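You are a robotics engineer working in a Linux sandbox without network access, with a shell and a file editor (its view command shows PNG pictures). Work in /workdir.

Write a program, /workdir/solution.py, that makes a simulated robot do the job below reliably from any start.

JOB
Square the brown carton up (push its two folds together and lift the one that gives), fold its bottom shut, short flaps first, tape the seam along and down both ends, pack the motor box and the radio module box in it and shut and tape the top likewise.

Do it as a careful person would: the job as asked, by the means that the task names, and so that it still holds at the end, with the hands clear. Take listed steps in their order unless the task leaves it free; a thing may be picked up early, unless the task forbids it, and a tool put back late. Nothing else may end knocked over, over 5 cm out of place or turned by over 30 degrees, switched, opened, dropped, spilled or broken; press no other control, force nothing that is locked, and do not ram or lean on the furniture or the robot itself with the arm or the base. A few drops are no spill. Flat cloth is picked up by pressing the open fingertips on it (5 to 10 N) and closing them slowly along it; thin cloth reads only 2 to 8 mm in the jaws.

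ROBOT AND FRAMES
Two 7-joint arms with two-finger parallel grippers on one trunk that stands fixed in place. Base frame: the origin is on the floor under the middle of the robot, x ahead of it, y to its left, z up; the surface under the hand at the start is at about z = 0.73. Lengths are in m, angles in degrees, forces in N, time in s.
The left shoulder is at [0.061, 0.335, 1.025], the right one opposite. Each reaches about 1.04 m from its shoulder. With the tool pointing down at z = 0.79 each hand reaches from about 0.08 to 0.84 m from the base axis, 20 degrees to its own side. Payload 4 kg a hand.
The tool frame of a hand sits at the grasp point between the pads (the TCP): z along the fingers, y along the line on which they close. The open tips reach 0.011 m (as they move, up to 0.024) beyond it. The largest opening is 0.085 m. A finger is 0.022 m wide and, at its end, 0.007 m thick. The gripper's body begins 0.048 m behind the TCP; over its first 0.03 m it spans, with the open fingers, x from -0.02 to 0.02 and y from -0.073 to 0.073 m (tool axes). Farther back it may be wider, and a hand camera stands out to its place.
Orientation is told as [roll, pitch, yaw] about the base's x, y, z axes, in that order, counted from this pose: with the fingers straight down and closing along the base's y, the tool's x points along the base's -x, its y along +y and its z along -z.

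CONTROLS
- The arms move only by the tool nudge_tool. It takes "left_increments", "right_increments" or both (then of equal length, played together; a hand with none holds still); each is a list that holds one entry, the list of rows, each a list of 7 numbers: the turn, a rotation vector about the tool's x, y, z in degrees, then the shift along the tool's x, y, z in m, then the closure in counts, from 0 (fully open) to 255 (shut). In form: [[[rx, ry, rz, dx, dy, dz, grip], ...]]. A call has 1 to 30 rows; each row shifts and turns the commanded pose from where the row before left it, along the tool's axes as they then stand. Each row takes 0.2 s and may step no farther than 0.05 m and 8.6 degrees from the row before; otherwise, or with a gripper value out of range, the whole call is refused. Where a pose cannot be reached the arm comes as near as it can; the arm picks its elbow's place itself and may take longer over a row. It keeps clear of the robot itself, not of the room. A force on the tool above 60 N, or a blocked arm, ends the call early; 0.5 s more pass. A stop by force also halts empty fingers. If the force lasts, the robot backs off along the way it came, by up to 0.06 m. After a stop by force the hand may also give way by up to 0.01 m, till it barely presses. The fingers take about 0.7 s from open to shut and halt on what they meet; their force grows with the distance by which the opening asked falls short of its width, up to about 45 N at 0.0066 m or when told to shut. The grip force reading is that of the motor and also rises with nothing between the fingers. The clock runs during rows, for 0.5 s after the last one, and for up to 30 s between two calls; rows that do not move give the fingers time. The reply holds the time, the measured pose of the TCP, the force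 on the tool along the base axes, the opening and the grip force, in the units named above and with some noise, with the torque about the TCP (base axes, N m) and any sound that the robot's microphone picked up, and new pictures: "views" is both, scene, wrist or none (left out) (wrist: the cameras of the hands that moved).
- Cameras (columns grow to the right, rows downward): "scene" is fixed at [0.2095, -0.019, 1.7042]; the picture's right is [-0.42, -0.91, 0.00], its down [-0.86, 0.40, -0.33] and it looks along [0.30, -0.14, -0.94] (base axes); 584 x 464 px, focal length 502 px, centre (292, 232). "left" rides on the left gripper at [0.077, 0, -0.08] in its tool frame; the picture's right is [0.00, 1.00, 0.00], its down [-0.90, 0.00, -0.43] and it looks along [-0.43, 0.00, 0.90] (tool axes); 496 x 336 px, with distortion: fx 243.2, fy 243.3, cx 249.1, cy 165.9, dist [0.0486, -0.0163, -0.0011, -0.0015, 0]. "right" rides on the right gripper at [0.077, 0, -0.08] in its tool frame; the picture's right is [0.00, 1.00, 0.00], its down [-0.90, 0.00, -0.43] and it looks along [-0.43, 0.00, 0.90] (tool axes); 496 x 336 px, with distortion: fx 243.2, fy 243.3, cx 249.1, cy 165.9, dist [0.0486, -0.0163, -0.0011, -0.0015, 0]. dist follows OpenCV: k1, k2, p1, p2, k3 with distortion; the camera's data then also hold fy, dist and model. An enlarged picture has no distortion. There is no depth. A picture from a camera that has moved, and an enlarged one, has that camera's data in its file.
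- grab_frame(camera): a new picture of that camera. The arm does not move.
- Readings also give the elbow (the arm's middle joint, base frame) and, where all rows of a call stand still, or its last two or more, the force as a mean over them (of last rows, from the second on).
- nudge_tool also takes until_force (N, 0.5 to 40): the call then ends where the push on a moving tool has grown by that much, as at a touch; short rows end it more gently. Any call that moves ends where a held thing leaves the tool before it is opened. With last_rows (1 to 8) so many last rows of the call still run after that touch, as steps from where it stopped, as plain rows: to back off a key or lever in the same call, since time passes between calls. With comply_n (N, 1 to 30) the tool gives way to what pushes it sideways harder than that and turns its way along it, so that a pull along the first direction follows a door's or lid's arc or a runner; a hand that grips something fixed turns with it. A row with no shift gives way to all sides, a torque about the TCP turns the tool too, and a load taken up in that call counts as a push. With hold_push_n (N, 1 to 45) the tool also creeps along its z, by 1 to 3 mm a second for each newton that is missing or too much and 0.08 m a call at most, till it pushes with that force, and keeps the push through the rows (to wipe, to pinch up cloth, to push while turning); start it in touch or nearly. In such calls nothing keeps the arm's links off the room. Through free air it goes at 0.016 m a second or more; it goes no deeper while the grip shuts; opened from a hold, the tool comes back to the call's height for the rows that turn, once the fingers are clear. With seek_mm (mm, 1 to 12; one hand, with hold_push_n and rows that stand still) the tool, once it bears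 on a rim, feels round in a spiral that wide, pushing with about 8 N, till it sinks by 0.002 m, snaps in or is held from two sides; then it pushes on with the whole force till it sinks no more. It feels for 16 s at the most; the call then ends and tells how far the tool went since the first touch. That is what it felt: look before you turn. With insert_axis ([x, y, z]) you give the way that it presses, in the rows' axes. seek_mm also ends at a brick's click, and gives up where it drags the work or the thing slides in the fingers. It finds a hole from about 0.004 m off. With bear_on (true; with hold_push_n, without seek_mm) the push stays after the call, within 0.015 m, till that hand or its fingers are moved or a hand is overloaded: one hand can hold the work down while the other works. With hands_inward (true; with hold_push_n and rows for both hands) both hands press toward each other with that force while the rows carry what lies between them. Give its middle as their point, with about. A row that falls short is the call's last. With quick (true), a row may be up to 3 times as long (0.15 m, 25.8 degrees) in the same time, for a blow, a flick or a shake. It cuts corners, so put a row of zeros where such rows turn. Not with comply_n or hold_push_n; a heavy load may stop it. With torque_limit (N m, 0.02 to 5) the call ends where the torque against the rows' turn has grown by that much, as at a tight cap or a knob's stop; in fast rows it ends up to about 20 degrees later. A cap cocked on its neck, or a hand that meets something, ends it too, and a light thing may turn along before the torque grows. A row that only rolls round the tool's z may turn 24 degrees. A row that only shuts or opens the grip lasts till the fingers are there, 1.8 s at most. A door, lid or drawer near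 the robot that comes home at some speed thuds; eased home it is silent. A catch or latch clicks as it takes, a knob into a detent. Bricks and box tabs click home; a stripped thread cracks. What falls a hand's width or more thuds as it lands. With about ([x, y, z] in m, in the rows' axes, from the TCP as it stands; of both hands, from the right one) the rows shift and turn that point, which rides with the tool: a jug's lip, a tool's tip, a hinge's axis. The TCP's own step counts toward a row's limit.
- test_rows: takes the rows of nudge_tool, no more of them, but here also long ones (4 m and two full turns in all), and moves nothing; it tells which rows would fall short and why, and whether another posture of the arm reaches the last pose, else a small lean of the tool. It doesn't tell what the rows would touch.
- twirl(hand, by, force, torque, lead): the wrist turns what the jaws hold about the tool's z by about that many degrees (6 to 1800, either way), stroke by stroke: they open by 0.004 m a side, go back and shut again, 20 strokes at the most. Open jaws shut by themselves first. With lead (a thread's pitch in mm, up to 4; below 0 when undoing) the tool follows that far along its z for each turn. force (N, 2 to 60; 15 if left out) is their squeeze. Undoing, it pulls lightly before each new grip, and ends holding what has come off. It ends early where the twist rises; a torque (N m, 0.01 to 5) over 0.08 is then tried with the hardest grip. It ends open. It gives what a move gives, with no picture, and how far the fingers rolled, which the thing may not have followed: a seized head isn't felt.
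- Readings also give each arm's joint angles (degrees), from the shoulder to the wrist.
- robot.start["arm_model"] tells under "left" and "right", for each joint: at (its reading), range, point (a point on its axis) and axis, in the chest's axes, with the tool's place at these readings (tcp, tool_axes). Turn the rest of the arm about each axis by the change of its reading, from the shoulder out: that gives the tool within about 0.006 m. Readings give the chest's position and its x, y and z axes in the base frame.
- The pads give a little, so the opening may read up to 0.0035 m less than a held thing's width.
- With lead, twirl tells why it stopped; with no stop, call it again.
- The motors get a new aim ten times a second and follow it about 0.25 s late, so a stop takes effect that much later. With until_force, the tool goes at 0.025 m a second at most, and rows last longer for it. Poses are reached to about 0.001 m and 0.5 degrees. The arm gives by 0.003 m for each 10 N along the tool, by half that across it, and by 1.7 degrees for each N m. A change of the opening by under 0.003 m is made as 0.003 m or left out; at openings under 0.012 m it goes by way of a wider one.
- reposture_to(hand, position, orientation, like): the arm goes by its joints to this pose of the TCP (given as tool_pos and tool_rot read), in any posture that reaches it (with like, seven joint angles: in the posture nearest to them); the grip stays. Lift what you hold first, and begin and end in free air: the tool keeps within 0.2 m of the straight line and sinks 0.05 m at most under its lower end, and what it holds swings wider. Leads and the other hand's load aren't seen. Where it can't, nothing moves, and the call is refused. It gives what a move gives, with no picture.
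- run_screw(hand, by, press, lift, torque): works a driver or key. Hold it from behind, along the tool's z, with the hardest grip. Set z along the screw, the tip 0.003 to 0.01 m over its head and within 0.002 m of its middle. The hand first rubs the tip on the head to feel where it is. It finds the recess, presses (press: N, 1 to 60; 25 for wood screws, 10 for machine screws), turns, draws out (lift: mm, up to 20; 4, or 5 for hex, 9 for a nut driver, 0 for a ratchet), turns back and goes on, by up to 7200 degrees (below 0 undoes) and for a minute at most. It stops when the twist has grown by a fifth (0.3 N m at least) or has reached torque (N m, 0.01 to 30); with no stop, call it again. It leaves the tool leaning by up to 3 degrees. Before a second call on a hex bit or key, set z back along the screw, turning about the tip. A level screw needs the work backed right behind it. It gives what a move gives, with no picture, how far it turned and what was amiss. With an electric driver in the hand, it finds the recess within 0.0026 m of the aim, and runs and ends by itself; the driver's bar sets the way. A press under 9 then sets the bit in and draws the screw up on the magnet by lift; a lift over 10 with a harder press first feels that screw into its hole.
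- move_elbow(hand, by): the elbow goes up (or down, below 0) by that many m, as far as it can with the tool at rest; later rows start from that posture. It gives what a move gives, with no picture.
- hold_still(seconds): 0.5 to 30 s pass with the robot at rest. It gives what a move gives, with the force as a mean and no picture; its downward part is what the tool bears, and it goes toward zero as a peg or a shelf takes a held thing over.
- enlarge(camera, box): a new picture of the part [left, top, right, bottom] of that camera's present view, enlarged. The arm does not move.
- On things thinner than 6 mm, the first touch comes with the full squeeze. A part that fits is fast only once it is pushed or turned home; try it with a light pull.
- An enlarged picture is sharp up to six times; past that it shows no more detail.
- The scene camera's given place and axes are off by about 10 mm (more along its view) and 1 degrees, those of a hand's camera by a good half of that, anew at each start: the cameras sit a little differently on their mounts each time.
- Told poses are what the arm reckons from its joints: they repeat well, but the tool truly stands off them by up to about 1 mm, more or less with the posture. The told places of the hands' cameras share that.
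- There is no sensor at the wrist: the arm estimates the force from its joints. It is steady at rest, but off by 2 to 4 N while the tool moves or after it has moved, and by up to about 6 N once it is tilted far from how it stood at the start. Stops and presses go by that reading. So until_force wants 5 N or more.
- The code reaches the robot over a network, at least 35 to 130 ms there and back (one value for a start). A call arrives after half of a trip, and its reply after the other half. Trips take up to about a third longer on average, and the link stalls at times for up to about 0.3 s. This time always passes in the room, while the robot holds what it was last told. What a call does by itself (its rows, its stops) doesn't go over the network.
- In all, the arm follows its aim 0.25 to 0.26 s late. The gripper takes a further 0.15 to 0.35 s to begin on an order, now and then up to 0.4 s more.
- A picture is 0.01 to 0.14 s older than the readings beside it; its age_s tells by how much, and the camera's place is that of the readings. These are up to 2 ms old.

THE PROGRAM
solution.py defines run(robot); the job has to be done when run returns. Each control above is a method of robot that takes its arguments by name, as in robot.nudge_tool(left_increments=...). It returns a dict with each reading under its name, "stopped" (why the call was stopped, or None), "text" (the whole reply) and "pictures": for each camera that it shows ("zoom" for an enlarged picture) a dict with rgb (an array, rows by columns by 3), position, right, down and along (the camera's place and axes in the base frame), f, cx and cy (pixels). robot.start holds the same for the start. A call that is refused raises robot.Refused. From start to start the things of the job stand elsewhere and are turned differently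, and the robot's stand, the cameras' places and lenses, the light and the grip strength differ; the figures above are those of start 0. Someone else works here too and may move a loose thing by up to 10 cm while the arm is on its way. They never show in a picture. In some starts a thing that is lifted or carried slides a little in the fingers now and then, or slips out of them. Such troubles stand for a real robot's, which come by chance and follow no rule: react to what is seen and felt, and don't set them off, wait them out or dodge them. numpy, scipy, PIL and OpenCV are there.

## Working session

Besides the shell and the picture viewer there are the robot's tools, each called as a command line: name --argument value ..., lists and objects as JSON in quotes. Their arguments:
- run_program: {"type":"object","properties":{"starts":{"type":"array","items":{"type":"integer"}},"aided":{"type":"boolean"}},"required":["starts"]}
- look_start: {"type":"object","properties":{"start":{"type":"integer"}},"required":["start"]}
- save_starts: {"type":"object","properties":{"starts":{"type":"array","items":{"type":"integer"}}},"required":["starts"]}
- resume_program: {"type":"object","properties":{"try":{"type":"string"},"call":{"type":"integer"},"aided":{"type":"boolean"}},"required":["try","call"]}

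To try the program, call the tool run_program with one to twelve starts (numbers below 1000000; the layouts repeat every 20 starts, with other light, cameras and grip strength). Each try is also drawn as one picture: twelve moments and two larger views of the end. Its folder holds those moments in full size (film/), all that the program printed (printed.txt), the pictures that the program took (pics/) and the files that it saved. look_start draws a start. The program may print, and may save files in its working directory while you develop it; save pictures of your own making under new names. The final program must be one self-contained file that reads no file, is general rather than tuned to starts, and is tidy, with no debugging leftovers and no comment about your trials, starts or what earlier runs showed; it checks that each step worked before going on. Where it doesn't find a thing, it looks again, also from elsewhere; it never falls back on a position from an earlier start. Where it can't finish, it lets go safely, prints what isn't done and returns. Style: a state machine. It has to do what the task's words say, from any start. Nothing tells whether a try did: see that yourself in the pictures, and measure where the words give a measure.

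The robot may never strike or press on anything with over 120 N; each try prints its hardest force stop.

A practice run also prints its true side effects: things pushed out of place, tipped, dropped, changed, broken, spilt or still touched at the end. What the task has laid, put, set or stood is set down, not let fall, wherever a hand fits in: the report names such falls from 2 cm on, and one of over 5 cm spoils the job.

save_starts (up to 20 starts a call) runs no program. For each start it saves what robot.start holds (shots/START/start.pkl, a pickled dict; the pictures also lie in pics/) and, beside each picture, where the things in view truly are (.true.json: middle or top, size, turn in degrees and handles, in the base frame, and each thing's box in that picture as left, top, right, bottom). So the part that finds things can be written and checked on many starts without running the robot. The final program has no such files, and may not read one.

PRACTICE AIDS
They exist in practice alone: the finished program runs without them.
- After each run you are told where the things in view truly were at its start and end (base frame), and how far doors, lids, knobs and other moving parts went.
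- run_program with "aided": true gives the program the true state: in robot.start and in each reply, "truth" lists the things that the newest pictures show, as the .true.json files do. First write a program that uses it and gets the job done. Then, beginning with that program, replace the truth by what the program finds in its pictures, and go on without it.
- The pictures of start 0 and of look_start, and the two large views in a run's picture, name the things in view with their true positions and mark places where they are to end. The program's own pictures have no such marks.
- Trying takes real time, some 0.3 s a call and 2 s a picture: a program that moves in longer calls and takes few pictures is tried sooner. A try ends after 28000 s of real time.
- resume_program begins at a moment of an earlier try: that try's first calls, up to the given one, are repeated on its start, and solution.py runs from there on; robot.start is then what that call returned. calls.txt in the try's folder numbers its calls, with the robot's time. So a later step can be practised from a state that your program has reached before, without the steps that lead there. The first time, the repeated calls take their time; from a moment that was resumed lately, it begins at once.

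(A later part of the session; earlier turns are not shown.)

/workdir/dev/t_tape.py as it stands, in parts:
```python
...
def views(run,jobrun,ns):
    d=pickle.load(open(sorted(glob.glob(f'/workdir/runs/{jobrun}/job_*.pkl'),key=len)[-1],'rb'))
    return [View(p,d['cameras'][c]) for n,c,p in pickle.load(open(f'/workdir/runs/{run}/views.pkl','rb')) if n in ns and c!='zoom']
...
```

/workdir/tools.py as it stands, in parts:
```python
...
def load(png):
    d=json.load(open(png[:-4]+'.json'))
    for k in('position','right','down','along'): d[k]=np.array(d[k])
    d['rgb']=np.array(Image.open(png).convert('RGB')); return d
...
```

run_program --starts '[0,1,7,10,15,18]' --aided true

```text
start 0: the program ran to its end; ended at 1359 s after 765 calls; force stops 0; side effects: none; picture: runs/075_start0/film.png
truly, at the start (base frame, m): brown carton middle [0.425, -0.204, 0.732], turned -88.0 degrees; motor box middle [0.496, 0.079, 0.75], turned 68.0 degrees; brown carton inside top [0.383, -0.205, 0.803], turned -88.0 degrees; radio module box middle [0.693, 0.027, 0.746], turned 99.0 degrees; brown carton back wall middle [0.429, -0.344, 0.741], turned to 178.0 degrees (shut 90.0, open 0.0); brown carton back top flap middle [0.513, -0.342, 0.741], turned to 0.0 degrees (shut 90.0, open 0.0); brown carton front top flap middle [0.509, -0.202, 0.732], turned to 0.0 degrees (shut 90.0, open 0.0); brown carton back bottom flap middle [0.345, -0.346, 0.741], turned to 0.0 degrees (shut 90.0, open 0.0); brown carton left wall middle [0.424, -0.174, 0.738], turned to 2.0 degrees (shut 90.0, open 0.0); brown carton left top flap middle [0.504, -0.172, 0.738], turned to 0.0 degrees (shut 90.0, open 0.0); folded orange t-shirt middle [0.49, 0.268, 0.761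], turned -89.0 degrees; brown carton front bottom flap middle [0.341, -0.206, 0.732], turned to 0.0 degrees (shut 90.0, open 0.0); brown carton left bottom flap middle [0.345, -0.176, 0.738], turned to 0.0 degrees (shut 90.0, open 0.0); carton leaflet middle [0.827, -0.284, 0.863], turned -94.0 degrees; red tape gun middle [0.511, -0.629, 0.759], turned 0.0 degrees
truly, at the end (base frame, m): brown carton middle [0.5, -0.067, 0.78], turned 7.0 degrees; brown carton back top flap middle [0.514, -0.174, 0.828], turned to 90.1 degrees (shut 90.0, open 0.0); folded orange t-shirt middle [0.49, 0.268, 0.761], turned -89.0 degrees; brown carton left top flap middle [0.444, -0.146, 0.824], turned to 89.9 degrees (shut 90.0, open 0.0); brown carton back wall middle [0.519, -0.209, 0.78], turned to 90.2 degrees (shut 90.0, open 0.0); folded orange t-shirt middle [0.493, 0.272, 0.74], turned -91.0 degrees; brown carton left wall middle [0.408, -0.151, 0.78], turned to 89.8 degrees (shut 90.0, open 0.0); brown carton front top flap middle [0.505, -0.102, 0.828], turned to 90.2 degrees (shut 90.0, open 0.0); brown carton right top flap middle [0.575, -0.129, 0.824], turned to 89.9 degrees (shut 90.0, open 0.0); brown carton right wall middle [0.61, -0.125, 0.78], turned to 89.8 degrees (shut 90.0, open 0.0); red tape gun middle [0.511, -0.631, 0.759], turned -1.0 degrees
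truly, parts that move: brown carton back wall turns from 90 (shut) to 0 (open) degrees: 178 at the start, 45 to 178 on the way, 90.2 at the end; brown carton back top flap turns from 90 (shut) to 0 (open) degrees: 0 at the start, -0.5 to 90.4 on the way, 90.1 at the end; brown carton front top flap turns from 90 (shut) to 0 (open) degrees: 0 at the start, -0.7 to 90.3 on the way, 90.2 at the end; brown carton back bottom flap turns from 90 (shut) to 0 (open) degrees: 0 at the start, 0 to 90.4 on the way, 90 at the end; brown carton left wall turns from 90 (shut) to 0 (open) degrees: 2 at the start, 2 to 135 on the way, 89.8 at the end; brown carton left top flap turns from 90 (shut) to 0 (open) degrees: 0 at the start, 0 to 115.2 on the way, 89.9 at the end; brown carton front bottom flap turns from 90 (shut) to 0 (open) degrees: 0 at the start, -1.5 to 90.3 on the way, 90 at the end; brown carton left bottom flap turns from 90 (shut) to 0 (open) degrees: 0 at the start, 0 to 112.4 on the way, 89.7 at the end

start 1: the program ran to its end; ended at 734 s after 424 calls; force stops 0; side effects: tape gun is still touched; picture: runs/075_start1/film.png
truly, at the start (base frame, m): brown carton middle [0.312, -0.16, 0.732], turned -69.0 degrees; motor box middle [0.538, 0.138, 0.75], turned -90.0 degrees; brown carton inside top [0.273, -0.176, 0.803], turned -69.0 degrees; radio module box middle [0.466, -0.011, 0.746], turned 156.0 degrees; brown carton back top flap middle [0.441, -0.26, 0.741], turned to 0.0 degrees (shut 90.0, open 0.0); brown carton back wall middle [0.363, -0.291, 0.741], turned to 178.0 degrees (shut 90.0, open 0.0); carton leaflet middle [0.718, -0.246, 0.863], turned -97.0 degrees; red tape gun middle [0.393, -0.533, 0.759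], turned 20.0 degrees; brown carton back bottom flap middle [0.285, -0.321, 0.741], turned to 0.0 degrees (shut 90.0, open 0.0); brown carton front top flap middle [0.39, -0.13, 0.732], turned to 0.0 degrees (shut 90.0, open 0.0); folded orange t-shirt middle [0.39, 0.318, 0.761], turned -89.0 degrees; brown carton left top flap middle [0.376, -0.103, 0.738], turned to 0.0 degrees (shut 90.0, open 0.0); folded orange t-shirt middle [0.393, 0.322, 0.74], turned -91.0 degrees; brown carton left wall middle [0.301, -0.132, 0.738], turned to 2.0 degrees (shut 90.0, open 0.0); brown carton front bottom flap middle [0.234, -0.191, 0.732], turned to 0.0 degrees (shut 90.0, open 0.0); brown carton left bottom flap middle [0.227, -0.161, 0.738], turned to 0.0 degrees (shut 90.0, open 0.0)
truly, at the end (base frame, m): brown carton middle [0.389, -0.067, 0.849], turned -143.0 degrees; brown carton inside top [0.432, -0.124, 0.891], turned -143.0 degrees; radio module box middle [0.569, 0.459, 0.746], turned -91.0 degrees; red tape gun middle [0.468, -0.336, 1.054], turned -84.0 degrees; brown carton back bottom flap middle [0.454, -0.153, 0.897], turned to 90.1 degrees (shut 90.0, open 0.0); brown carton left bottom flap middle [0.485, -0.084, 0.893], turned to 89.9 degrees (shut 90.0, open 0.0); brown carton front bottom flap middle [0.41, -0.095, 0.897], turned to 90.2 degrees (shut 90.0, open 0.0); brown carton right bottom flap middle [0.38, -0.164, 0.893], turned to 89.9 degrees (shut 90.0, open 0.0); brown carton back wall middle [0.476, -0.181, 0.849], turned to 90.0 degrees (shut 90.0, open 0.0); brown carton left wall middle [0.514, -0.063, 0.849], turned to 90.0 degrees (shut 90.0, open 0.0); brown carton right wall middle [0.351, -0.186, 0.849], turned to 90.0 degrees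 (shut 90.0, open 0.0); brown carton left top flap middle [0.514, -0.063, 0.769], turned to 0.0 degrees (shut 90.0, open 0.0); brown carton front top flap middle [0.389, -0.068, 0.765], turned to 1.4 degrees (shut 90.0, open 0.0); brown carton right top flap middle [0.351, -0.185, 0.769], turned to 0.3 degrees (shut 90.0, open 0.0); carton leaflet middle [0.747, -0.253, 0.863], turned -103.0 degrees; folded orange t-shirt middle [0.39, 0.318, 0.761], turned -89.0 degrees
truly, parts that move: brown carton back top flap turns from 90 (shut) to 0 (open) degrees: 0 at the start, -0.3 to 1.5 on the way, 0.7 at the end; brown carton back wall turns from 90 (shut) to 0 (open) degrees: 178 at the start, 45 to 178 on the way, 90 at the end; brown carton back bottom flap turns from 90 (shut) to 0 (open) degrees: 0 at the start, 0 to 90.3 on the way, 90.1 at the end; brown carton front top flap turns from 90 (shut) to 0 (open) degrees: 0 at the start, -4.2 to 2 on the way, 1.4 at the end; brown carton left top flap turns from 90 (shut) to 0 (open) degrees: 0 at the start, 0 to 0 on the way, 0 at the end; brown carton left wall turns from 90 (shut) to 0 (open) degrees: 2 at the start, 2 to 135 on the way, 90 at the end; brown carton front bottom flap turns from 90 (shut) to 0 (open) degrees: 0 at the start, -1.5 to 90.3 on the way, 90.2 at the end; brown carton left bottom flap turns from 90 (shut) to 0 (open) degrees: 0 at the start, 0 to 110.8 on the way, 89.9 at the end

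start 7: the program ran to its end; ended at 1321 s after 783 calls; force stops 0; side effects: none; picture: runs/075_start7/film.png
truly, at the start (base frame, m): brown carton middle [0.328, -0.105, 0.732], turned -97.0 degrees; motor box middle [0.464, 0.113, 0.75], turned 70.0 degrees; brown carton inside top [0.286, -0.1, 0.803], turned -97.0 degrees; radio module box middle [0.311, 0.097, 0.746], turned -174.0 degrees; carton leaflet middle [0.645, -0.132, 0.863], turned -89.0 degrees; brown carton back top flap middle [0.395, -0.254, 0.741], turned to 0.0 degrees (shut 90.0, open 0.0); brown carton front top flap middle [0.411, -0.115, 0.732], turned to 0.0 degrees (shut 90.0, open 0.0); brown carton back wall middle [0.311, -0.244, 0.741], turned to 178.0 degrees (shut 90.0, open 0.0); brown carton left top flap middle [0.411, -0.085, 0.738], turned to 0.0 degrees (shut 90.0, open 0.0); folded orange t-shirt middle [0.39, 0.418, 0.761], turned -89.0 degrees; folded orange t-shirt middle [0.393, 0.422, 0.74], turned -91.0 degrees; brown carton left wall middle [0.332, -0.075, 0.738], turned to 2.0 degrees (shut 90.0, open 0.0); red tape gun middle [0.518, -0.494, 0.759], turned -7.0 degrees; brown carton back bottom flap middle [0.228, -0.234, 0.741], turned to 0.0 degrees (shut 90.0, open 0.0); brown carton front bottom flap middle [0.245, -0.095, 0.732], turned to 0.0 degrees (shut 90.0, open 0.0); brown carton left bottom flap middle [0.252, -0.066, 0.738], turned to 0.0 degrees (shut 90.0, open 0.0)
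truly, at the end (base frame, m): brown carton middle [0.414, 0.243, 0.78], turned 4.0 degrees; brown carton front top flap middle [0.417, 0.207, 0.828], turned to 90.2 degrees (shut 90.0, open 0.0); brown carton right top flap middle [0.486, 0.176, 0.824], turned to 89.9 degrees (shut 90.0, open 0.0); folded orange t-shirt middle [0.39, 0.418, 0.761], turned -89.0 degrees; brown carton left top flap middle [0.354, 0.166, 0.824], turned to 89.9 degrees (shut 90.0, open 0.0); folded orange t-shirt middle [0.393, 0.422, 0.74], turned -91.0 degrees; brown carton back top flap middle [0.423, 0.135, 0.828], turned to 90.1 degrees (shut 90.0, open 0.0); red tape gun middle [0.529, -0.493, 0.759], turned -9.0 degrees; brown carton left wall middle [0.318, 0.163, 0.78], turned to 89.9 degrees (shut 90.0, open 0.0); brown carton back wall middle [0.425, 0.099, 0.78], turned to 90.1 degrees (shut 90.0, open 0.0); carton leaflet middle [0.648, -0.131, 0.863], turned -90.0 degrees
truly, parts that move: brown carton back top flap turns from 90 (shut) to 0 (open) degrees: 0 at the start, -0.8 to 90.3 on the way, 90.1 at the end; brown carton front top flap turns from 90 (shut) to 0 (open) degrees: 0 at the start, -1.2 to 90.3 on the way, 90.2 at the end; brown carton back wall turns from 90 (shut) to 0 (open) degrees: 178 at the start, 45 to 178 on the way, 90.1 at the end; brown carton left top flap turns from 90 (shut) to 0 (open) degrees: 0 at the start, -0.1 to 115.9 on the way, 89.9 at the end; brown carton left wall turns from 90 (shut) to 0 (open) degrees: 2 at the start, 2 to 135 on the way, 89.9 at the end; brown carton back bottom flap turns from 90 (shut) to 0 (open) degrees: 0 at the start, -1.5 to 90.2 on the way, 90 at the end; brown carton front bottom flap turns from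 90 (shut) to 0 (open) degrees: 0 at the start, -1.5 to 90.3 on the way, 90 at the end; brown carton left bottom flap turns from 90 (shut) to 0 (open) degrees: 0 at the start, -0.3 to 113.9 on the way, 89.7 at the end

start 10: the program ran to its end; ended at 1287 s after 727 calls; force stops 0; side effects: none; picture: runs/075_start10/film.png
truly, at the start (base frame, m): brown carton middle [0.633, -0.095, 0.732], turned -99.0 degrees; motor box middle [0.379, -0.077, 0.75], turned 176.0 degrees; brown carton inside top [0.591, -0.088, 0.803], turned -99.0 degrees; radio module box middle [0.586, 0.094, 0.746], turned -52.0 degrees; folded orange t-shirt middle [0.49, 0.318, 0.761], turned -89.0 degrees; brown carton right bottom flap middle [0.527, -0.25, 0.734], turned to -0.0 degrees (shut 90.0, open 0.0); brown carton back bottom flap middle [0.528, -0.219, 0.741], turned to 0.0 degrees (shut 90.0, open 0.0); folded orange t-shirt middle [0.493, 0.322, 0.74], turned -91.0 degrees; brown carton back wall middle [0.61, -0.233, 0.741], turned to 178.0 degrees (shut 90.0, open 0.0); brown carton back top flap middle [0.693, -0.246, 0.741], turned to 0.0 degrees (shut 90.0, open 0.0); brown carton left bottom flap middle [0.559, -0.052, 0.738], turned to 0.0 degrees (shut 90.0, open 0.0); red tape gun middle [0.596, -0.58, 0.759], turned 27.0 degrees; brown carton front bottom flap middle [0.55, -0.081, 0.732], turned to 0.0 degrees (shut 90.0, open 0.0); brown carton left wall middle [0.638, -0.065, 0.738], turned to 2.0 degrees (shut 90.0, open 0.0); brown carton front top flap middle [0.716, -0.108, 0.732], turned to 0.0 degrees (shut 90.0, open 0.0); carton leaflet middle [0.867, -0.202, 0.863], turned -91.0 degrees
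truly, at the end (base frame, m): brown carton middle [0.454, 0.011, 0.78], turned 17.0 degrees; folded orange t-shirt middle [0.49, 0.318, 0.761], turned -89.0 degrees; folded orange t-shirt middle [0.493, 0.322, 0.74], turned -91.0 degrees; brown carton back top flap middle [0.486, -0.092, 0.828], turned to 90.1 degrees (shut 90.0, open 0.0); brown carton back wall middle [0.497, -0.126, 0.78], turned to 90.1 degrees (shut 90.0, open 0.0); brown carton left top flap middle [0.412, -0.077, 0.824], turned to 89.9 degrees (shut 90.0, open 0.0); red tape gun middle [0.597, -0.565, 0.759], turned 25.0 degrees; brown carton left wall middle [0.378, -0.087, 0.78], turned to 89.9 degrees (shut 90.0, open 0.0); brown carton right top flap middle [0.538, -0.037, 0.824], turned to 89.9 degrees (shut 90.0, open 0.0); brown carton front top flap middle [0.464, -0.023, 0.828], turned to 90.3 degrees (shut 90.0, open 0.0)
truly, parts that move: brown carton right bottom flap turns from 90 (shut) to 0 (open) degrees: -0 at the start, -0 to 118.7 on the way, 89.7 at the end; brown carton back bottom flap turns from 90 (shut) to 0 (open) degrees: 0 at the start, 0 to 90.3 on the way, 90 at the end; brown carton back wall turns from 90 (shut) to 0 (open) degrees: 178 at the start, 45 to 178 on the way, 90.1 at the end; brown carton back top flap turns from 90 (shut) to 0 (open) degrees: 0 at the start, -0.9 to 90.3 on the way, 90.1 at the end; brown carton left bottom flap turns from 90 (shut) to 0 (open) degrees: 0 at the start, 0 to 113.8 on the way, 89.7 at the end; brown carton front bottom flap turns from 90 (shut) to 0 (open) degrees: 0 at the start, -1.5 to 90.3 on the way, 90 at the end; brown carton left wall turns from 90 (shut) to 0 (open) degrees: 2 at the start, 2 to 135 on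 the way, 89.9 at the end; brown carton front top flap turns from 90 (shut) to 0 (open) degrees: 0 at the start, -1.9 to 90.3 on the way, 90.3 at the end

start 15: the program ran to its end; ended at 1003 s after 584 calls; force stops 0; side effects: none; picture: runs/075_start15/film.png
truly, at the start (base frame, m): brown carton middle [0.598, -0.104, 0.732], turned -112.0 degrees; motor box middle [0.477, 0.133, 0.75], turned -107.0 degrees; brown carton inside top [0.559, -0.088, 0.803], turned -112.0 degrees; radio module box middle [0.422, -0.074, 0.746], turned -8.0 degrees; folded orange t-shirt middle [0.54, 0.318, 0.761], turned -89.0 degrees; folded orange t-shirt middle [0.543, 0.322, 0.74], turned -91.0 degrees; brown carton back bottom flap middle [0.467, -0.202, 0.741], turned to 0.0 degrees (shut 90.0, open 0.0); brown carton right bottom flap middle [0.459, -0.231, 0.734], turned to -0.0 degrees (shut 90.0, open 0.0); brown carton back wall middle [0.544, -0.234, 0.741], turned to 178.0 degrees (shut 90.0, open 0.0); brown carton back top flap middle [0.622, -0.266, 0.741], turned to 0.0 degrees (shut 90.0, open 0.0); brown carton left bottom flap middle [0.536, -0.046, 0.738], turned to 0.0 degrees (shut 90.0, open 0.0); brown carton front bottom flap middle [0.52, -0.072, 0.732], turned to 0.0 degrees (shut 90.0, open 0.0); brown carton left wall middle [0.609, -0.077, 0.738], turned to 2.0 degrees (shut 90.0, open 0.0); brown carton front top flap middle [0.675, -0.136, 0.732], turned to 0.0 degrees (shut 90.0, open 0.0); brown carton left top flap middle [0.683, -0.107, 0.738], turned to 0.0 degrees (shut 90.0, open 0.0)
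truly, at the end (base frame, m): brown carton middle [0.478, 0.013, 0.78], turned 16.0 degrees; folded orange t-shirt middle [0.54, 0.318, 0.761], turned -89.0 degrees; folded orange t-shirt middle [0.543, 0.322, 0.74], turned -91.0 degrees; brown carton back top flap middle [0.507, -0.091, 0.828], turned to 90.1 degrees (shut 90.0, open 0.0); brown carton back wall middle [0.517, -0.126, 0.78], turned to 90.2 degrees (shut 90.0, open 0.0); brown carton left top flap middle [0.434, -0.075, 0.824], turned to 89.9 degrees (shut 90.0, open 0.0); brown carton left wall middle [0.399, -0.084, 0.78], turned to 89.8 degrees (shut 90.0, open 0.0); brown carton front top flap middle [0.487, -0.022, 0.828], turned to 90.3 degrees (shut 90.0, open 0.0); brown carton right top flap middle [0.561, -0.038, 0.824], turned to 89.9 degrees (shut 90.0, open 0.0); red tape gun middle [0.656, -0.601, 0.759], turned 10.0 degrees
truly, parts that move: brown carton back bottom flap turns from 90 (shut) to 0 (open) degrees: 0 at the start, 0 to 90.3 on the way, 90 at the end; brown carton right bottom flap turns from 90 (shut) to 0 (open) degrees: -0 at the start, -0 to 119.2 on the way, 89.7 at the end; brown carton back wall turns from 90 (shut) to 0 (open) degrees: 178 at the start, 45 to 178 on the way, 90.2 at the end; brown carton back top flap turns from 90 (shut) to 0 (open) degrees: 0 at the start, 0 to 90.3 on the way, 90.1 at the end; brown carton left bottom flap turns from 90 (shut) to 0 (open) degrees: 0 at the start, 0 to 114.1 on the way, 89.7 at the end; brown carton front bottom flap turns from 90 (shut) to 0 (open) degrees: 0 at the start, 0 to 90.3 on the way, 90 at the end; brown carton left wall turns from 90 (shut) to 0 (open) degrees: 2 at the start, 2 to 135 on the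 way, 89.8 at the end; brown carton front top flap turns from 90 (shut) to 0 (open) degrees: 0 at the start, -0.9 to 90.3 on the way, 90.3 at the end

start 18: the program ran to its end; ended at 906 s after 531 calls; force stops 0; side effects: none; picture: runs/075_start18/film.png
truly, at the start (base frame, m): brown carton middle [0.36, -0.321, 0.732], turned -69.0 degrees; motor box middle [0.429, -0.096, 0.75], turned 27.0 degrees; brown carton inside top [0.321, -0.336, 0.803], turned -69.0 degrees; radio module box middle [0.55, 0.052, 0.746], turned 142.0 degrees; red tape gun middle [0.56, -0.624, 0.759], turned 15.0 degrees; brown carton back bottom flap middle [0.332, -0.482, 0.741], turned to 0.0 degrees (shut 90.0, open 0.0); brown carton back wall middle [0.41, -0.452, 0.741], turned to 178.0 degrees (shut 90.0, open 0.0); brown carton back top flap middle [0.489, -0.422, 0.741], turned to 0.0 degrees (shut 90.0, open 0.0); brown carton left top flap middle [0.424, -0.264, 0.738], turned to 0.0 degrees (shut 90.0, open 0.0); brown carton left wall middle [0.35, -0.293, 0.738], turned to 2.0 degrees (shut 90.0, open 0.0); brown carton front top flap middle [0.439, -0.291, 0.732], turned to 0.0 degrees (shut 90.0, open 0.0); brown carton front bottom flap middle [0.282, -0.351, 0.732], turned to 0.0 degrees (shut 90.0, open 0.0); brown carton left bottom flap middle [0.275, -0.321, 0.738], turned to 0.0 degrees (shut 90.0, open 0.0); folded orange t-shirt middle [0.39, 0.268, 0.761], turned -89.0 degrees
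truly, at the end (base frame, m): brown carton middle [0.474, -0.057, 0.78], turned 10.0 degrees; brown carton back top flap middle [0.493, -0.163, 0.828], turned to 90.1 degrees (shut 90.0, open 0.0); folded orange t-shirt middle [0.39, 0.268, 0.761], turned -89.0 degrees; brown carton left top flap middle [0.421, -0.139, 0.824], turned to 89.9 degrees (shut 90.0, open 0.0); brown carton back wall middle [0.499, -0.198, 0.78], turned to 90.2 degrees (shut 90.0, open 0.0); folded orange t-shirt middle [0.393, 0.272, 0.74], turned -91.0 degrees; brown carton right top flap middle [0.551, -0.116, 0.824], turned to 89.9 degrees (shut 90.0, open 0.0); brown carton front top flap middle [0.48, -0.092, 0.828], turned to 90.3 degrees (shut 90.0, open 0.0); brown carton left wall middle [0.386, -0.145, 0.78], turned to 89.8 degrees (shut 90.0, open 0.0); brown carton right wall middle [0.586, -0.11, 0.78], turned to 89.8 degrees (shut 90.0, open 0.0); red tape gun middle [0.56, -0.624, 0.759], turned 15.0 degrees; carton leaflet middle [0.76, -0.241, 0.863], turned -87.0 degrees
truly, parts that move: brown carton back bottom flap turns from 90 (shut) to 0 (open) degrees: 0 at the start, -1.5 to 90.2 on the way, 90 at the end; brown carton back wall turns from 90 (shut) to 0 (open) degrees: 178 at the start, 45 to 178 on the way, 90.2 at the end; brown carton back top flap turns from 90 (shut) to 0 (open) degrees: 0 at the start, -0.3 to 90.3 on the way, 90.1 at the end; brown carton left top flap turns from 90 (shut) to 0 (open) degrees: 0 at the start, 0 to 116.7 on the way, 89.9 at the end; brown carton left wall turns from 90 (shut) to 0 (open) degrees: 2 at the start, 2 to 135 on the way, 89.8 at the end; brown carton front top flap turns from 90 (shut) to 0 (open) degrees: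 0 at the start, -0.5 to 90.3 on the way, 90.3 at the end; brown carton front bottom flap turns from 90 (shut) to 0 (open) degrees: 0 at the start, -4.8 to 90.2 on the way, 90 at the end; brown carton left bottom flap turns from 90 (shut) to 0 (open) degrees: 0 at the start, 0 to 109.9 on the way, 89.7 at the end
```

```bash
cd /workdir; cat > dev/brief.sh <<'E'
#!/bin/bash
# brief view of logs: setbacks, stops, bare shares, heard
for d in "$@"; do echo "=== $d"; grep -E "setback|stop:|bare|heard|not done|packed|ABORT|Trace|Error|short by|reposture|      at " /workdir/runs/$d/log.txt | grep -v "stop: the push\|stop: touch" | cut -c1-${W:-210}; done
E
chmod +x dev/brief.sh; dev/brief.sh 075_start18 075_start15 075_start0
```

```text
=== 075_start18
      [110] stop: stopped in row 3 (left hand): the held thing left the tool; the commanded pose is now the measured one
      [112] stop: stopped in row 20 (left hand): the held thing left the tool; the commanded pose is now the measured one
      [114] stop: stopped in row 5 (left hand): the held thing left the tool; the commanded pose is now the measured one
      [237] stop: stopped in row 3 (left hand): the held thing left the tool; the commanded pose is now the measured one
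      [256] heard: snap
      [264] stop: stopped in row 3 (left hand): the held thing left the tool; the commanded pose is now the measured one
   heard {'snap': 1, 'rip': 14}
      bare 0.0 cos 0.49 [0.51 0.44 0.37 0.49 0.59 0.68 0.69] cos 0.65 [0.27 0.46 0.56 0.72 0.78 0.71 0.57]
      bare 0.0 cos 0.46 [0.42 0.35 0.3 ]
      bare 0.0
      [476] heard: snap, rip, rip
      [480] stop: stopped in row 3 (left hand): the held thing left the tool; the commanded pose is now the measured one
      [497] heard: snap, rip, snap, rip
      [499] heard: snap
   heard {'snap': 4, 'rip': 18}
      bare 0.0 cos 0.49 [ nan 0.4  0.52 0.55 0.64 0.68 0.61] cos 0.55 [0.56 0.57 0.76 0.78 0.65 0.62  nan]
      bare 0.0 cos 0.49 [0.29 0.25 0.24]
      bare 0.0 cos 0.35 [0.15 0.21 0.14]
the carton is packed and taped
=== 075_start15
      at [('clear', 1350), ('pick_box', 1306)] (array([ 0.422, -0.073,  0.865]), [60, 41, 22, 82, -17, 59, -26]) (array([ 0.45 , -0.37 ,  1.061]), [-5, 11, 1, 90, 0, 77, 35])
setback: the radio module box has moved
      [126] stop: stopped in row 7 (left hand): the held thing left the tool; the commanded pose is now the measured one
      [128] stop: stopped in row 6 (left hand): the held thing left the tool; the commanded pose is now the measured one
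      [154] stop: stopped in row 4 (left hand): the held thing left the tool; the commanded pose is now the measured one
      [277] stop: stopped in row 3 (left hand): the held thing left the tool; the commanded pose is now the measured one
      [295] heard: snap
   heard {'snap': 1, 'rip': 15}
      bare 0.0 cos 0.49 [ nan  nan 0.53 0.59 0.66 0.74 0.65] cos 0.58 [0.54 0.65 0.77 0.82 0.75 0.69  nan]
      bare 0.0 cos 0.49 [0.32 0.31 0.33]
      bare 0.0 cos 0.31 [0.22 0.18 0.14]
      [388] stop: stopped in row 7 (left hand): the force on the tool changed by as much as was asked; the commanded pose now lies on the row's line
      [530] stop: stopped in row 3 (left hand): the held thing left the tool; the commanded pose is now the measured one
      [548] heard: snap
      [556] stop: stopped in row 3 (left hand): the held thing left the tool; the commanded pose is now the measured one
   heard {'snap': 1, 'rip': 14}
      bare 0.0 cos 0.49 [ nan 0.37 0.61 0.68 0.75 0.71 0.64] cos 0.49 [0.63 0.7  0.78 0.71 0.64 0.47  nan]
      bare 0.0 cos 0.50 [0.38 0.33 0.35]
      bare 0.0 cos 0.50 [0.5  0.46 0.4 ]
the carton is packed and taped
=== 075_start0
      [69] stop: stopped in row 4 (left hand): the force on the tool changed by as much as was asked; the commanded pose now lies on the row's line
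      at [('clear', 1350), ('pick_box', 1308), ('take', 1233)] (array([0.693, 0.033, 0.778]), [13, 63, -10, 54, -8, 55, 67]) (array([ 0.45 , -0.37 ,  1.059]), [-11, 11, -6, 90, 1, 77, 34])
setback: a hand met something on its way down
      [132] stop: stopped in row 26 (left hand): the held thing left the tool; the commanded pose is now the measured one
      [134] stop: stopped in row 6 (left hand): the held thing left the tool; the commanded pose is now the measured one
      [255] stop: stopped in row 3 (left hand): the held thing left the tool; the commanded pose is now the measured one
      [275] heard: snap
      [283] stop: stopped in row 3 (left hand): the held thing left the tool; the commanded pose is now the measured one
   heard {'snap': 1, 'rip': 14}
      bare 0.0 cos 0.46 [0.65 0.46 0.48 0.56 0.65 0.64 0.65] cos 0.62 [0.42 0.55 0.77 0.83 0.78 0.68 0.49]
      bare 0.88 cos 0.31 [0.07 0.05 0.06]
      bare 0.0
      [360] stop: stopped in row 3 (left hand): the held thing left the tool; the commanded pose is now the measured one
      [380] heard: snap
      [389] stop: stopped in row 3 (left hand): the held thing left the tool; the commanded pose is now the measured one
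   heard {'snap': 1, 'rip': 14}
      bare 0.0 cos 0.46 [0.67 0.46 0.51 0.58 0.66 0.66 0.64] cos 0.61 [0.5  0.57 0.8  0.83 0.8  0.66 0.6 ]
      bare 1.0 cos 0.30 [0.06 0.05 0.04]
      bare 1.0 cos 0.21 [-0.07 -0.08 -0.06]
      [462] stop: stopped in row 3 (left hand): the held thing left the tool; the commanded pose is now the measured one
      [482] heard: snap
      [491] stop: stopped in row 3 (left hand): the held thing left the tool; the commanded pose is now the measured one
   heard {'snap': 1, 'rip': 14}
      bare 0.0 cos 0.46 [0.65 0.47 0.54 0.63 0.68 0.66 0.65] cos 0.59 [0.5  0.58 0.82 0.82 0.77 0.67 0.6 ]
      bare 0.88 cos 0.31 [0.08 0.06 0.08]
      bare 1.0 cos 0.25 [-0.01 -0.04 -0.06]
      [704] heard: snap, rip, rip
      [709] stop: stopped in row 3 (left hand): the held thing left the tool; the commanded pose is now the measured one
      [726] heard: snap, rip, snap, rip
      [727] heard: snap, rip
      [728] heard: snap, rip, snap, rip
      [729] heard: snap
      [737] stop: stopped in row 3 (left hand): the held thing left the tool; the commanded pose is now the measured one
   heard {'snap': 7, 'rip': 21}
      bare 0.0 cos 0.49 [0.51 0.56 0.57 0.68 0.7  0.65 0.63] cos 0.53 [0.62 0.73 0.82 0.74 0.65 0.54  nan]
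      bare 0.0 cos 0.39 [0.22 0.19 0.19]
      bare 0.0 cos 0.42 [0.11 0.16 0.15]
not done: tape both ends of the bottom
```

```bash
cd /workdir; awk '/\[45[0-9]\]|\[4[6-9][0-9]\]|\[50[0-5]\]/' runs/075_start18/log.txt | cut -c1-200; echo; awk '/\[52[0-9]\]|\[5[3-5][0-9]\]/' runs/075_start15/log.txt | cut -c1-200
```

```text
      [452] seat [-3.4  0.7  1.1] -11.6 roller [2.9 0.7 1.5] true centre [ 42.6 -17.8  -8.1]
        [459] roller [  21. -127.  -60.] 35 FR [ 0.4 -1.9 -4. ] Mz 0.27 FL [-1.  1. -2.] w 0.0221 J6 103 
        [466] roller [ 127. -126.   21.] 80 FR [ 0.3 -1.3 -3.4] Mz 0.06 FL [-1.  2. -3.] w 0.0221 J6 113 
      [467] confirm upright carton 198/202
      [468] seat [-3.1  0.9  0.8] -10.7 roller [3.8 0.9 4.1] true centre [ 44.2 -16.8  -8.2]
        [471] roller [125.  -2. -48.] 80 FR [ 0.4 -0.5 -3.8] Mz 0.16 FL [-1.  2. -2.] w 0.0221 J6 102 
      [474] run_gun l lag [ 1. -1.  9.] F [-0.  0.  9.]
        [475] roller [109.  -3. -48.] 78 FR [ 7.3 -0.3 -4.5] Mz -1.0 FL [-1.  0.  9.] w 0.0221 J6 101 rip
      [476] heard: snap, rip, rip
        [476] roller [108.  -3.   2.] 79 FR [ 2.2 -0.5 -4.1] Mz -0.08 FL [-1.  0.  8.] w 0.0221 J6 101 snap rip rip
        [477] roller [99. -2. 14.] 79 FR [ 4.1 -1.7 -0.7] Mz -0.37 FL [-1.  0.  8.] w 0.0221 J6 101 
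        [479] roller [46.  0. 15.] 79 FR [ 3.5 -1.  13.1] Mz -0.36 FL [-1. -0.  7.] w 0.0221 J6 101 rip rip rip
      [480] stop: stopped in row 3 (left hand): the held thing left the tool; the commanded pose is now the measured one
      [486] run_gun l lag [-0.  0. 10.] F [-3.  3. 15.]
        [491] roller [-102.   -0.    6.] 23 FR [ 1.6 -1.8  3.7] Mz -0.91 FL [-2.  4. 15.] w 0.0228 J6 75 rip rip rip rip rip rip rip rip
        [494] roller [-124.    0.  -12.] 5 FR [ 1.   0.3 -3.7] Mz 0.29 FL [-3.  4. 15.] w 0.0221 J6 65 
        [495] roller [-111.    2.   -9.] 6 FR [-9.1 -1.  -2.5] Mz 0.68 FL [ 2. -1. 11.] w 0.0221 J6 67 rip
        [496] roller [-110.    3.  -46.] 6 FR [-8.9 -1.1 -2.7] Mz 0.58 FL [ 2. -1. 10.] w 0.0221 J6 65 rip
      [497] heard: snap, rip, snap, rip
      [499] heard: snap
        [499] roller [-109.    2.  -46.] 57 FR [-6.5 -1.8 -1. ] Mz 1.03 FL [ 2. -1. 10.] w 0.0223 J6 93 snap rip snap rip snap
        [500] roller [-134.    0.  -48.] 55 FR [ 1.6 -2.1 -4. ] Mz 0.29 FL [ 2. -0. 11.] w 0.0221 J6 90 
        [505] roller [  20. -125.  -61.] 35 FR [ 1.  -1.8 -3.3] Mz 0.2 FL [ 1. -1. 11.] w 0.0221 J6 101 

        [521] roller [125.  -0. -46.] 80 FR [ 1.4  3.  -2. ] Mz -0.79 FL [ 2. -1. -1.] w 0.0221 J6 102 
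      [524] run_gun l lag [1. 0. 7.] F [ 0.  1. 11.]
        [525] roller [109.  -1. -46.] 78 FR [ 7.9  3.6 -2.6] Mz -1.73 FL [ 0.  2. 11.] w 0.0223 J6 102 rip
        [526] roller [107.  -1.   3.] 79 FR [ 1.7  4.2 -0.7] Mz -1.03 FL [ 0.  1. 11.] w 0.0221 J6 101 rip
        [527] roller [94. -1. 14.] 80 FR [ 0.4  3.4 -2.9] Mz -0.72 FL [ 0.  1. 11.] w 0.0221 J6 102 
        [529] roller [43.  1. 14.] 79 FR [1.9 3.5 7.2] Mz -0.92 FL [ 0.  1. 10.] w 0.0221 J6 101 rip rip
      [530] stop: stopped in row 3 (left hand): the held thing left the tool; the commanded pose is now the measured one
      [536] run_gun l lag [ 0.  0. 10.] F [-2.  2. 16.]
        [541] roller [-100.    1.    7.] 23 FR [1.1 2.1 5.2] Mz -1.81 FL [-1.  2. 16.] w 0.0223 J6 79 rip rip rip rip rip rip rip rip
        [543] roller [-123.   -0.  -10.] 5 FR [ 0.6  3.2 -2.7] Mz -0.4 FL [-1.  2. 16.] w 0.0221 J6 66 
        [544] roller [-111.    2.   -8.] 5 FR [-9.1  3.5 -2.8] Mz -0.07 FL [ 5. -0. 13.] w 0.0221 J6 68 rip
        [545] roller [-109.    1.  -45.] 5 FR [-8.   1.6 -1.6] Mz -0.15 FL [ 5. -0. 12.] w 0.0221 J6 67 rip
      [548] heard: snap
        [549] roller [-108.    2.  -45.] 57 FR [-6.   1.5 -0.7] Mz 0.25 FL [ 5. -0. 12.] w 0.0228 J6 92 snap
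        [550] roller [-133.   -0.  -49.] 55 FR [ 1.8  2.  -3.3] Mz -0.51 FL [ 5. -0. 12.] w 0.0221 J6 89 
        [555] roller [  21. -125.  -60.] 35 FR [-0.5  2.1 -1.4] Mz -0.5 FL [ 5. -0. 12.] w 0.0221 J6 101 
      [556] stop: stopped in row 3 (left hand): the held thing left the tool; the commanded pose is now the measured one
      [558] seat [-0.3  0.9  2.8] -10.7 roller [6.5 0.9 6.1] true centre [ 42.7 -16.6  -7.6]
```

```bash
cd /workdir; dev/brief.sh 075_start1 075_start7 075_start10 | grep -v "held thing left"; cat dev/pics.py; ls runs/075_start0/pics | tail -30 | tr '\n' ' '
```

```text
=== 075_start1
      [248] right hand out of reach, approached as far as the arm can: row 5 (row 5: the arm would meet the robot's body; short by 0.005 m and 1.0 degrees)
      at [('tape', 1468), ('run_gun', 1531), ('swing', 1505)] (array([ 0.431, -0.078,  0.913]), [33, 28, -4, 105, -39, 28, -106]) (array([ 0.13 , -0.202,  0.954]), [-12, 68, 41, 144, -30, 90, 128])
setback: an arm could not follow its path
      [249] right hand out of reach, approached as far as the arm can: row 1 (row 1: the arm would meet the robot's body; short by 0.018 m and 0.0 degrees)
setback: an arm could not follow its path
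      [250] heard: rip, snap
      at [('tape', 1464), ('see_standing', 1192), ('see_carton', 1185)] (array([0.501, 0.054, 1.105]), [15, 21, 2, 77, -34, 77, -91]) (array([ 0.502, -0.308,  1.104]), [-14, 23, 5, 75, -32, 95, -64])
setback: the upturned carton was not recognised
      [286] right hand out of reach, approached as far as the arm can: row 6 (row 6: joint 4 at its end (1 is at the shoulder); short by 0.005 m and 3.0 degrees)
setback: an arm could not follow its path
      at [('tape', 1464), ('see_standing', 1192), ('see_carton', 1185)] (array([0.503, 0.055, 1.105]), [21, 22, 13, 77, -38, 80, -87]) (array([ 0.503, -0.308,  1.104]), [-1, 24, 26, 75, -38, 100, -58])
setback: the upturned carton was not recognised
      [321] right hand out of reach, approached as far as the arm can: row 7 (row 7: joint 4 at its end (1 is at the shoulder); short by 0.006 m and 4.0 degrees)
setback: an arm could not follow its path
      at [('tape', 1464), ('see_standing', 1196), ('see_carton', 1185)] (array([0.448, 0.058, 1.091]), [21, 15, 9, 89, -36, 74, -87]) (array([ 0.449, -0.305,  1.09 ]), [0, 17, 26, 88, -35, 95, -54])
setback: the upturned carton was not recognised
      [382] right hand out of reach, approached as far as the arm can: row 7 (row 7: joint 4 at its end (1 is at the shoulder); short by 0.006 m and 3.0 degrees)
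setback: an arm could not follow its path
      at [('tape', 1464), ('see_standing', 1192), ('see_carton', 1185)] (array([0.449, 0.058, 1.105]), [20, 14, 9, 87, -36, 76, -88]) (array([ 0.447, -0.305,  1.104]), [-23, 16, -5, 85, -28, 92, -64])
setback: the upturned carton was not recognised
      [407] right hand out of reach, approached as far as the arm can: row 5 (row 5: joint 4 at its end (1 is at the shoulder); short by 0.004 m and 3.0 degrees)
setback: an arm could not follow its path
setback the upturned carton was not recognised
ABORTED
=== 075_start7
      [101] stop: stopped in row 6 (left hand): the arm was blocked (hand on something outside); the commanded pose is now the measured one
      at [('square', 1393), ('_move2', 1690), ('move', 246)] (array([0.402, 0.114, 0.936]), [12, 17, -17, 110, -3, 46, -20]) (array([ 0.379, -0.175,  0.753]), [11, 37, -5, 129, -41, 12, -69])
setback: an arm was stopped: stopped in row 6 (left hand): the arm was blocked (hand on something outside); the commanded pose is now the measured one
      [102] heard: thud
      [275] heard: snap
      [295] stop: stopped in row 3 (right hand): the force on the tool changed by as much as was asked; the commanded pose now lies on the row's lin
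   heard {'rip': 14, 'snap': 1}
      bare 0.0 cos 0.91 [  nan -0.11  0.35  0.72  0.82  0.78  0.78] cos 0.48 [0.65 0.56 0.56 0.56 0.52 0.59 0.65]
      bare 0.0
      bare 0.12 cos 0.40 [0.16 0.11 0.1 ]
      [371] stop: stopped in row 6 (left hand): the force on the tool changed by as much as was asked; the commanded pose now lies on the row's line
      [499] heard: snap, rip, rip
      [521] heard: rip, snap, rip
      [527] heard: snap
   heard {'rip': 17, 'snap': 3}
      bare 0.0 cos 0.73 [0.78 0.7  0.7  0.84 0.77 0.7  0.68] cos 0.53 [ nan 0.57 0.59 0.72 0.65 0.63 0.66]
      bare 0.0
      bare 0.88 cos 0.36 [0.08 0.05 0.04]
      [607] heard: snap, rip, rip
      [627] heard: snap, rip
      [630] heard: snap
   heard {'rip': 16, 'snap': 3}
      bare 0.0 cos 0.72 [0.77 0.67 0.72 0.83 0.78 0.68 0.66] cos 0.54 [ nan 0.57 0.59 0.66 0.64 0.62 0.66]
      bare 0.0
      bare 1.0 cos 0.33 [ 0.04  0.01 -0.  ]
      [726] heard: snap, rip, snap, rip
      [729] heard: snap
   heard {'rip': 16, 'snap': 3}
      bare 0.0 cos 0.75 [0.6  0.71 0.68 0.81 0.8  0.73 0.7 ] cos 0.52 [ nan 0.48 0.59 0.67 0.6  0.57 0.61]
      bare 0.0
      bare 0.0 cos 0.41 [0.16 0.14 0.12]
the carton is packed and taped
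=== 075_start10
      [246] heard: snap
   heard {'snap': 1, 'rip': 14}
      bare 0.0 cos 0.48 [ nan 0.44 0.48 0.58 0.62 0.69 0.63] cos 0.61 [0.59 0.57 0.76 0.82 0.74 0.62 0.57]
      bare 0.0 cos 0.50 [0.39 0.31 0.35]
      bare 0.88 cos 0.26 [0.09 0.05 0.03]
      [346] heard: snap
   heard {'snap': 1, 'rip': 15}
      bare 0.0 cos 0.48 [ nan 0.45 0.53 0.57 0.64 0.71 0.63] cos 0.59 [0.54 0.62 0.75 0.79 0.69 0.6  0.6 ]
      bare 0.0 cos 0.50 [0.36 0.34 0.35]
      bare 0.38 cos 0.28 [0.09 0.07 0.06]
      [444] heard: snap
   heard {'snap': 1, 'rip': 14}
      bare 0.0 cos 0.48 [ nan 0.48 0.54 0.59 0.63 0.74 0.64] cos 0.57 [0.56 0.66 0.74 0.78 0.71 0.64 0.61]
      bare 0.0 cos 0.50 [0.34 0.34 0.35]
      bare 0.0 cos 0.31 [0.15 0.13 0.13]
      [694] heard: snap
   heard {'snap': 1, 'rip': 14}
      bare 0.0 cos 0.49 [ nan 0.56 0.59 0.65 0.7  0.72 0.65] cos 0.51 [0.66 0.71 0.78 0.72 0.58 0.56 0.54]
      bare 0.0 cos 0.50 [0.39 0.36 0.36]
      bare 0.0 cos 0.45 [0.34 0.28 0.27]
the carton is packed and taped
import pickle,sys
from PIL import Image
sys.path.insert(0,'/workdir'); from mont import mont
# pics.py scale cols run:lo-hi ...
fs=[]
for a in sys.argv[3:]:
    run,r=a.split(':'); lo,hi=(list(map(int,r.split('-')))*2)[:2] if '-' in r else (int(r),int(r))
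    for N,c,p in pickle.load(open(f'/workdir/runs/{run}/views.pkl','rb')):
        if lo<=N<=hi: f=f'/workdir/view/{run[4:]}_{N}{c[0]}.png'; Image.fromarray(p['rgb']).save(f); fs.append(f)
mont(fs,'/workdir/view/m.png',int(sys.argv[2]),float(sys.argv[1])); print(len(fs))
706_left.json 706_left.png 707_right.json 707_right.png 720_left.json 720_left.png 721_right.json 721_right.png 729_right.json 729_right.png 732_right.json 732_right.png 734_right.json 734_right.png 738_right.json 738_right.png 753_left.json 753_left.png 754_right.json 754_right.png 801_right.json 801_right.png 818_left.json 818_left.png 819_right.json 819_right.png 822_left.json 822_left.png 823_right.json 823_right.png 
```

```bash
cd /workdir; grep -n "bare" -B3 runs/075_start0/log.txt | grep -E "saw|joints" | cut -c1-120; python3 - <<'E'
import pickle
for r in ('075_start0','075_start10','075_start7'):
    print(r,[ (N,c[0]) for N,c,p in pickle.load(open(f'/workdir/runs/{r}/views.pkl','rb')) if N>280][:14])
E
```

```text
81-   [303] saw upturned carton [ 0.512 -0.137] 6.2 [89. 84. 86. 91.] q=0.85 moved 8 err [-0.1  1. ] 0.2 BBF90 BTF1 BW90
119-   [409] saw upturned carton [ 0.519 -0.137] 7.9 [89. 84. 86. 91.] q=0.85 moved 6 err [-0.2  0.7] -0.1 BBF90 BTF1 BW
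157-   [511] saw upturned carton [ 0.524 -0.136] 9.6 [87. 85. 86. 90.] q=0.83 moved 5 err [0.3 0.3] -0.4 BBF90 BTF1 BW90
237-   [757] saw upright carton [ 0.51  -0.138] 7.3 [86. 84. 88. 90.] q=0.93 moved 9 err [ 0.4 -0.3] 0.3 BBF90 BTF90 BW9
075_start0 [(285, 'r'), (302, 'l'), (303, 'r'), (306, 'l'), (307, 'r'), (310, 'l'), (311, 'r'), (318, 'r'), (321, 'r'), (323, 'r'), (327, 'r'), (342, 'l'), (343, 'r'), (391, 'r')]
075_start10 [(281, 'l'), (282, 'r'), (289, 'r'), (292, 'r'), (294, 'r'), (298, 'r'), (314, 'l'), (315, 'r'), (355, 'r'), (372, 'l'), (373, 'r'), (376, 'l'), (377, 'r'), (380, 'l')]
075_start7 [(283, 'r'), (305, 'l'), (306, 'r'), (309, 'l'), (310, 'r'), (313, 'l'), (314, 'r'), (345, 'l'), (346, 'r'), (349, 'l'), (354, 'l'), (357, 'l'), (368, 'r'), (383, 'l')]
```

```bash
cd /workdir; python3 dev/pics.py 0.9 4 075_start0:302-307 075_start7:305-310
```

```text
8
```

View /workdir/view/m.png

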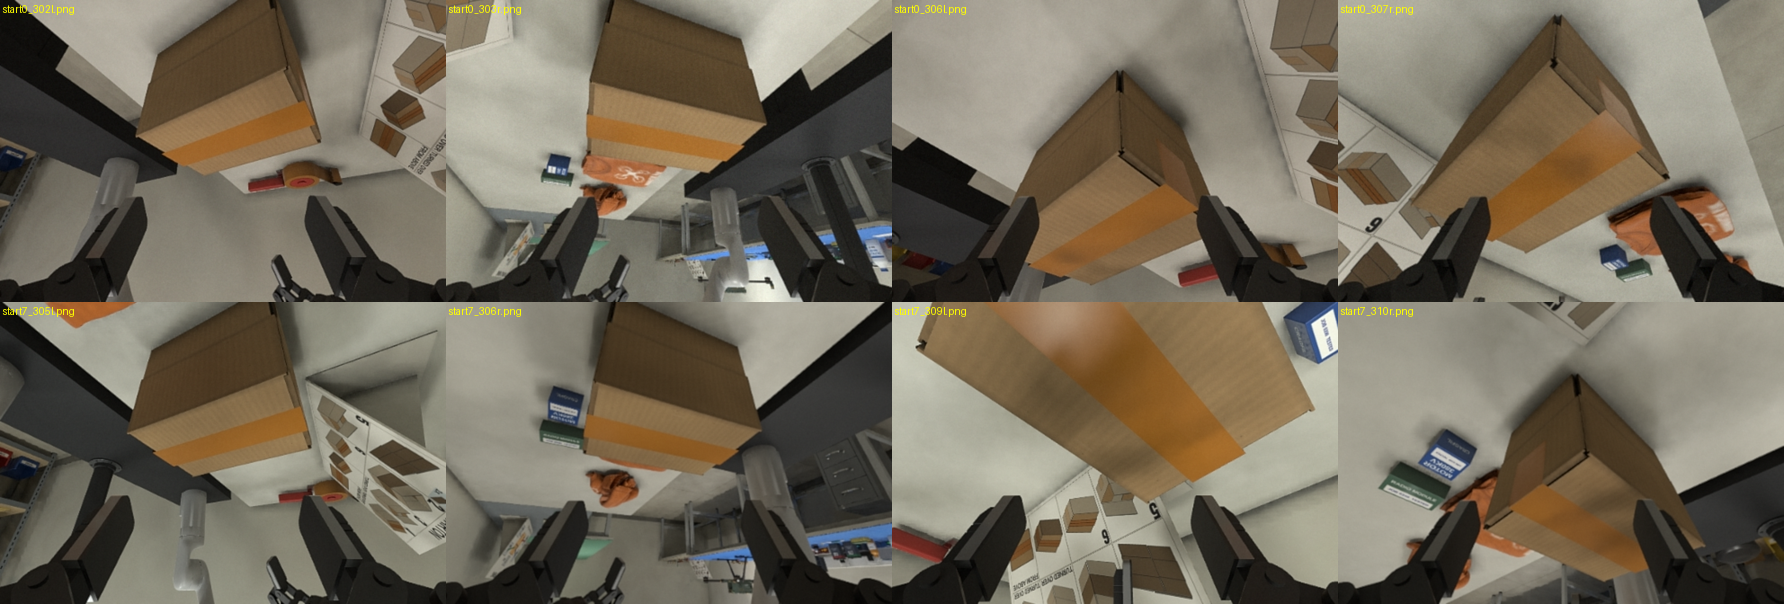

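```bash
cd /workdir; cat dev/t_tape.py | head -30; ls runs/075_start0/*.pkl | tr '\n' ' '
```

```text
import pickle,numpy as np,cv2,sys,types,glob
args=sys.argv[1:]; sys.argv=['x']
exec(open('/workdir/solution.py').read().split('# ---- DEV HOOK')[0])
_m=types.ModuleType('sol'); sys.modules['sol']=_m
for c in (Place,Camera,Bench,Pose): setattr(_m,c.__name__,c)
np.set_printoptions(precision=2,suppress=True,linewidth=200)
def views(run,jobrun,ns):
    d=pickle.load(open(sorted(glob.glob(f'/workdir/runs/{jobrun}/job_*.pkl'),key=len)[-1],'rb'))
    return [View(p,d['cameras'][c]) for n,c,p in pickle.load(open(f'/workdir/runs/{run}/views.pkl','rb')) if n in ns and c!='zoom']
def show(vs,top):
    for v in vs:
        for name,pts in (('far',[top.at(END_WALL,0,-d) for d in (0.01,0.022,0.034,0.06)]),('near',[top.at(-END_WALL,0,-d) for d in (0.01,0.022,0.034,0.06)]),('top',[top.at(a,0) for a in(-0.08,-0.03,0.03,0.08)])):
            nrm={'far':top.e,'near':-top.e,'top':Z}[name]; c=unit(v.position-pts[0])@nrm
            if c<0.1: continue
            P=np.array([[p+a*top.n for a in (-0.048,-0.012,0.012,0.048)] for p in pts]); px=v.project(P)
            print(name,round(c,2),*[r for r in v.sample(v.chroma,px).sum(axis=-1)])
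if __name__=='__main__':
    show(views('074_start12','059_start12',(296,297)),Place(vec(0.475,-0.027,TOP[False]),21.2)); print()
    show(views('069_start12','059_start12',range(300,320)),Place(vec(0.47,-0.031,TOP[False]),20)); print()
    L=pickle.load(open('/workdir/runs/059_start2/views.pkl','rb')); print([n for n,c,p in L if 254<n<262 or n>493])
    show(views('059_start2','059_start2',(260,261)),Place(vec(0.5,-0.114,TOP[False]),13.1))
runs/075_start0/job_0.pkl runs/075_start0/job_101.pkl runs/075_start0/job_116.pkl runs/075_start0/job_137.pkl runs/075_start0/job_165.pkl runs/075_start0/job_183.pkl runs/075_start0/job_206.pkl runs/075_start0/job_295.pkl runs/075_start0/job_307.pkl runs/075_start0/job_38.pkl runs/075_start0/job_401.pkl runs/075_start0/job_413.pkl runs/075_start0/job_503.pkl runs/075_start0/job_515.pkl runs/075_start0/job_544.pkl runs/075_start0/job_577.pkl runs/075_start0/job_610.pkl runs/075_start0/job_618.pkl runs/075_start0/job_636.pkl runs/075_start0/job_659.pkl runs/075_start0/job_749.pkl runs/075_start0/job_76.pkl runs/075_start0/rows.pkl runs/075_start0/views.pkl 
```

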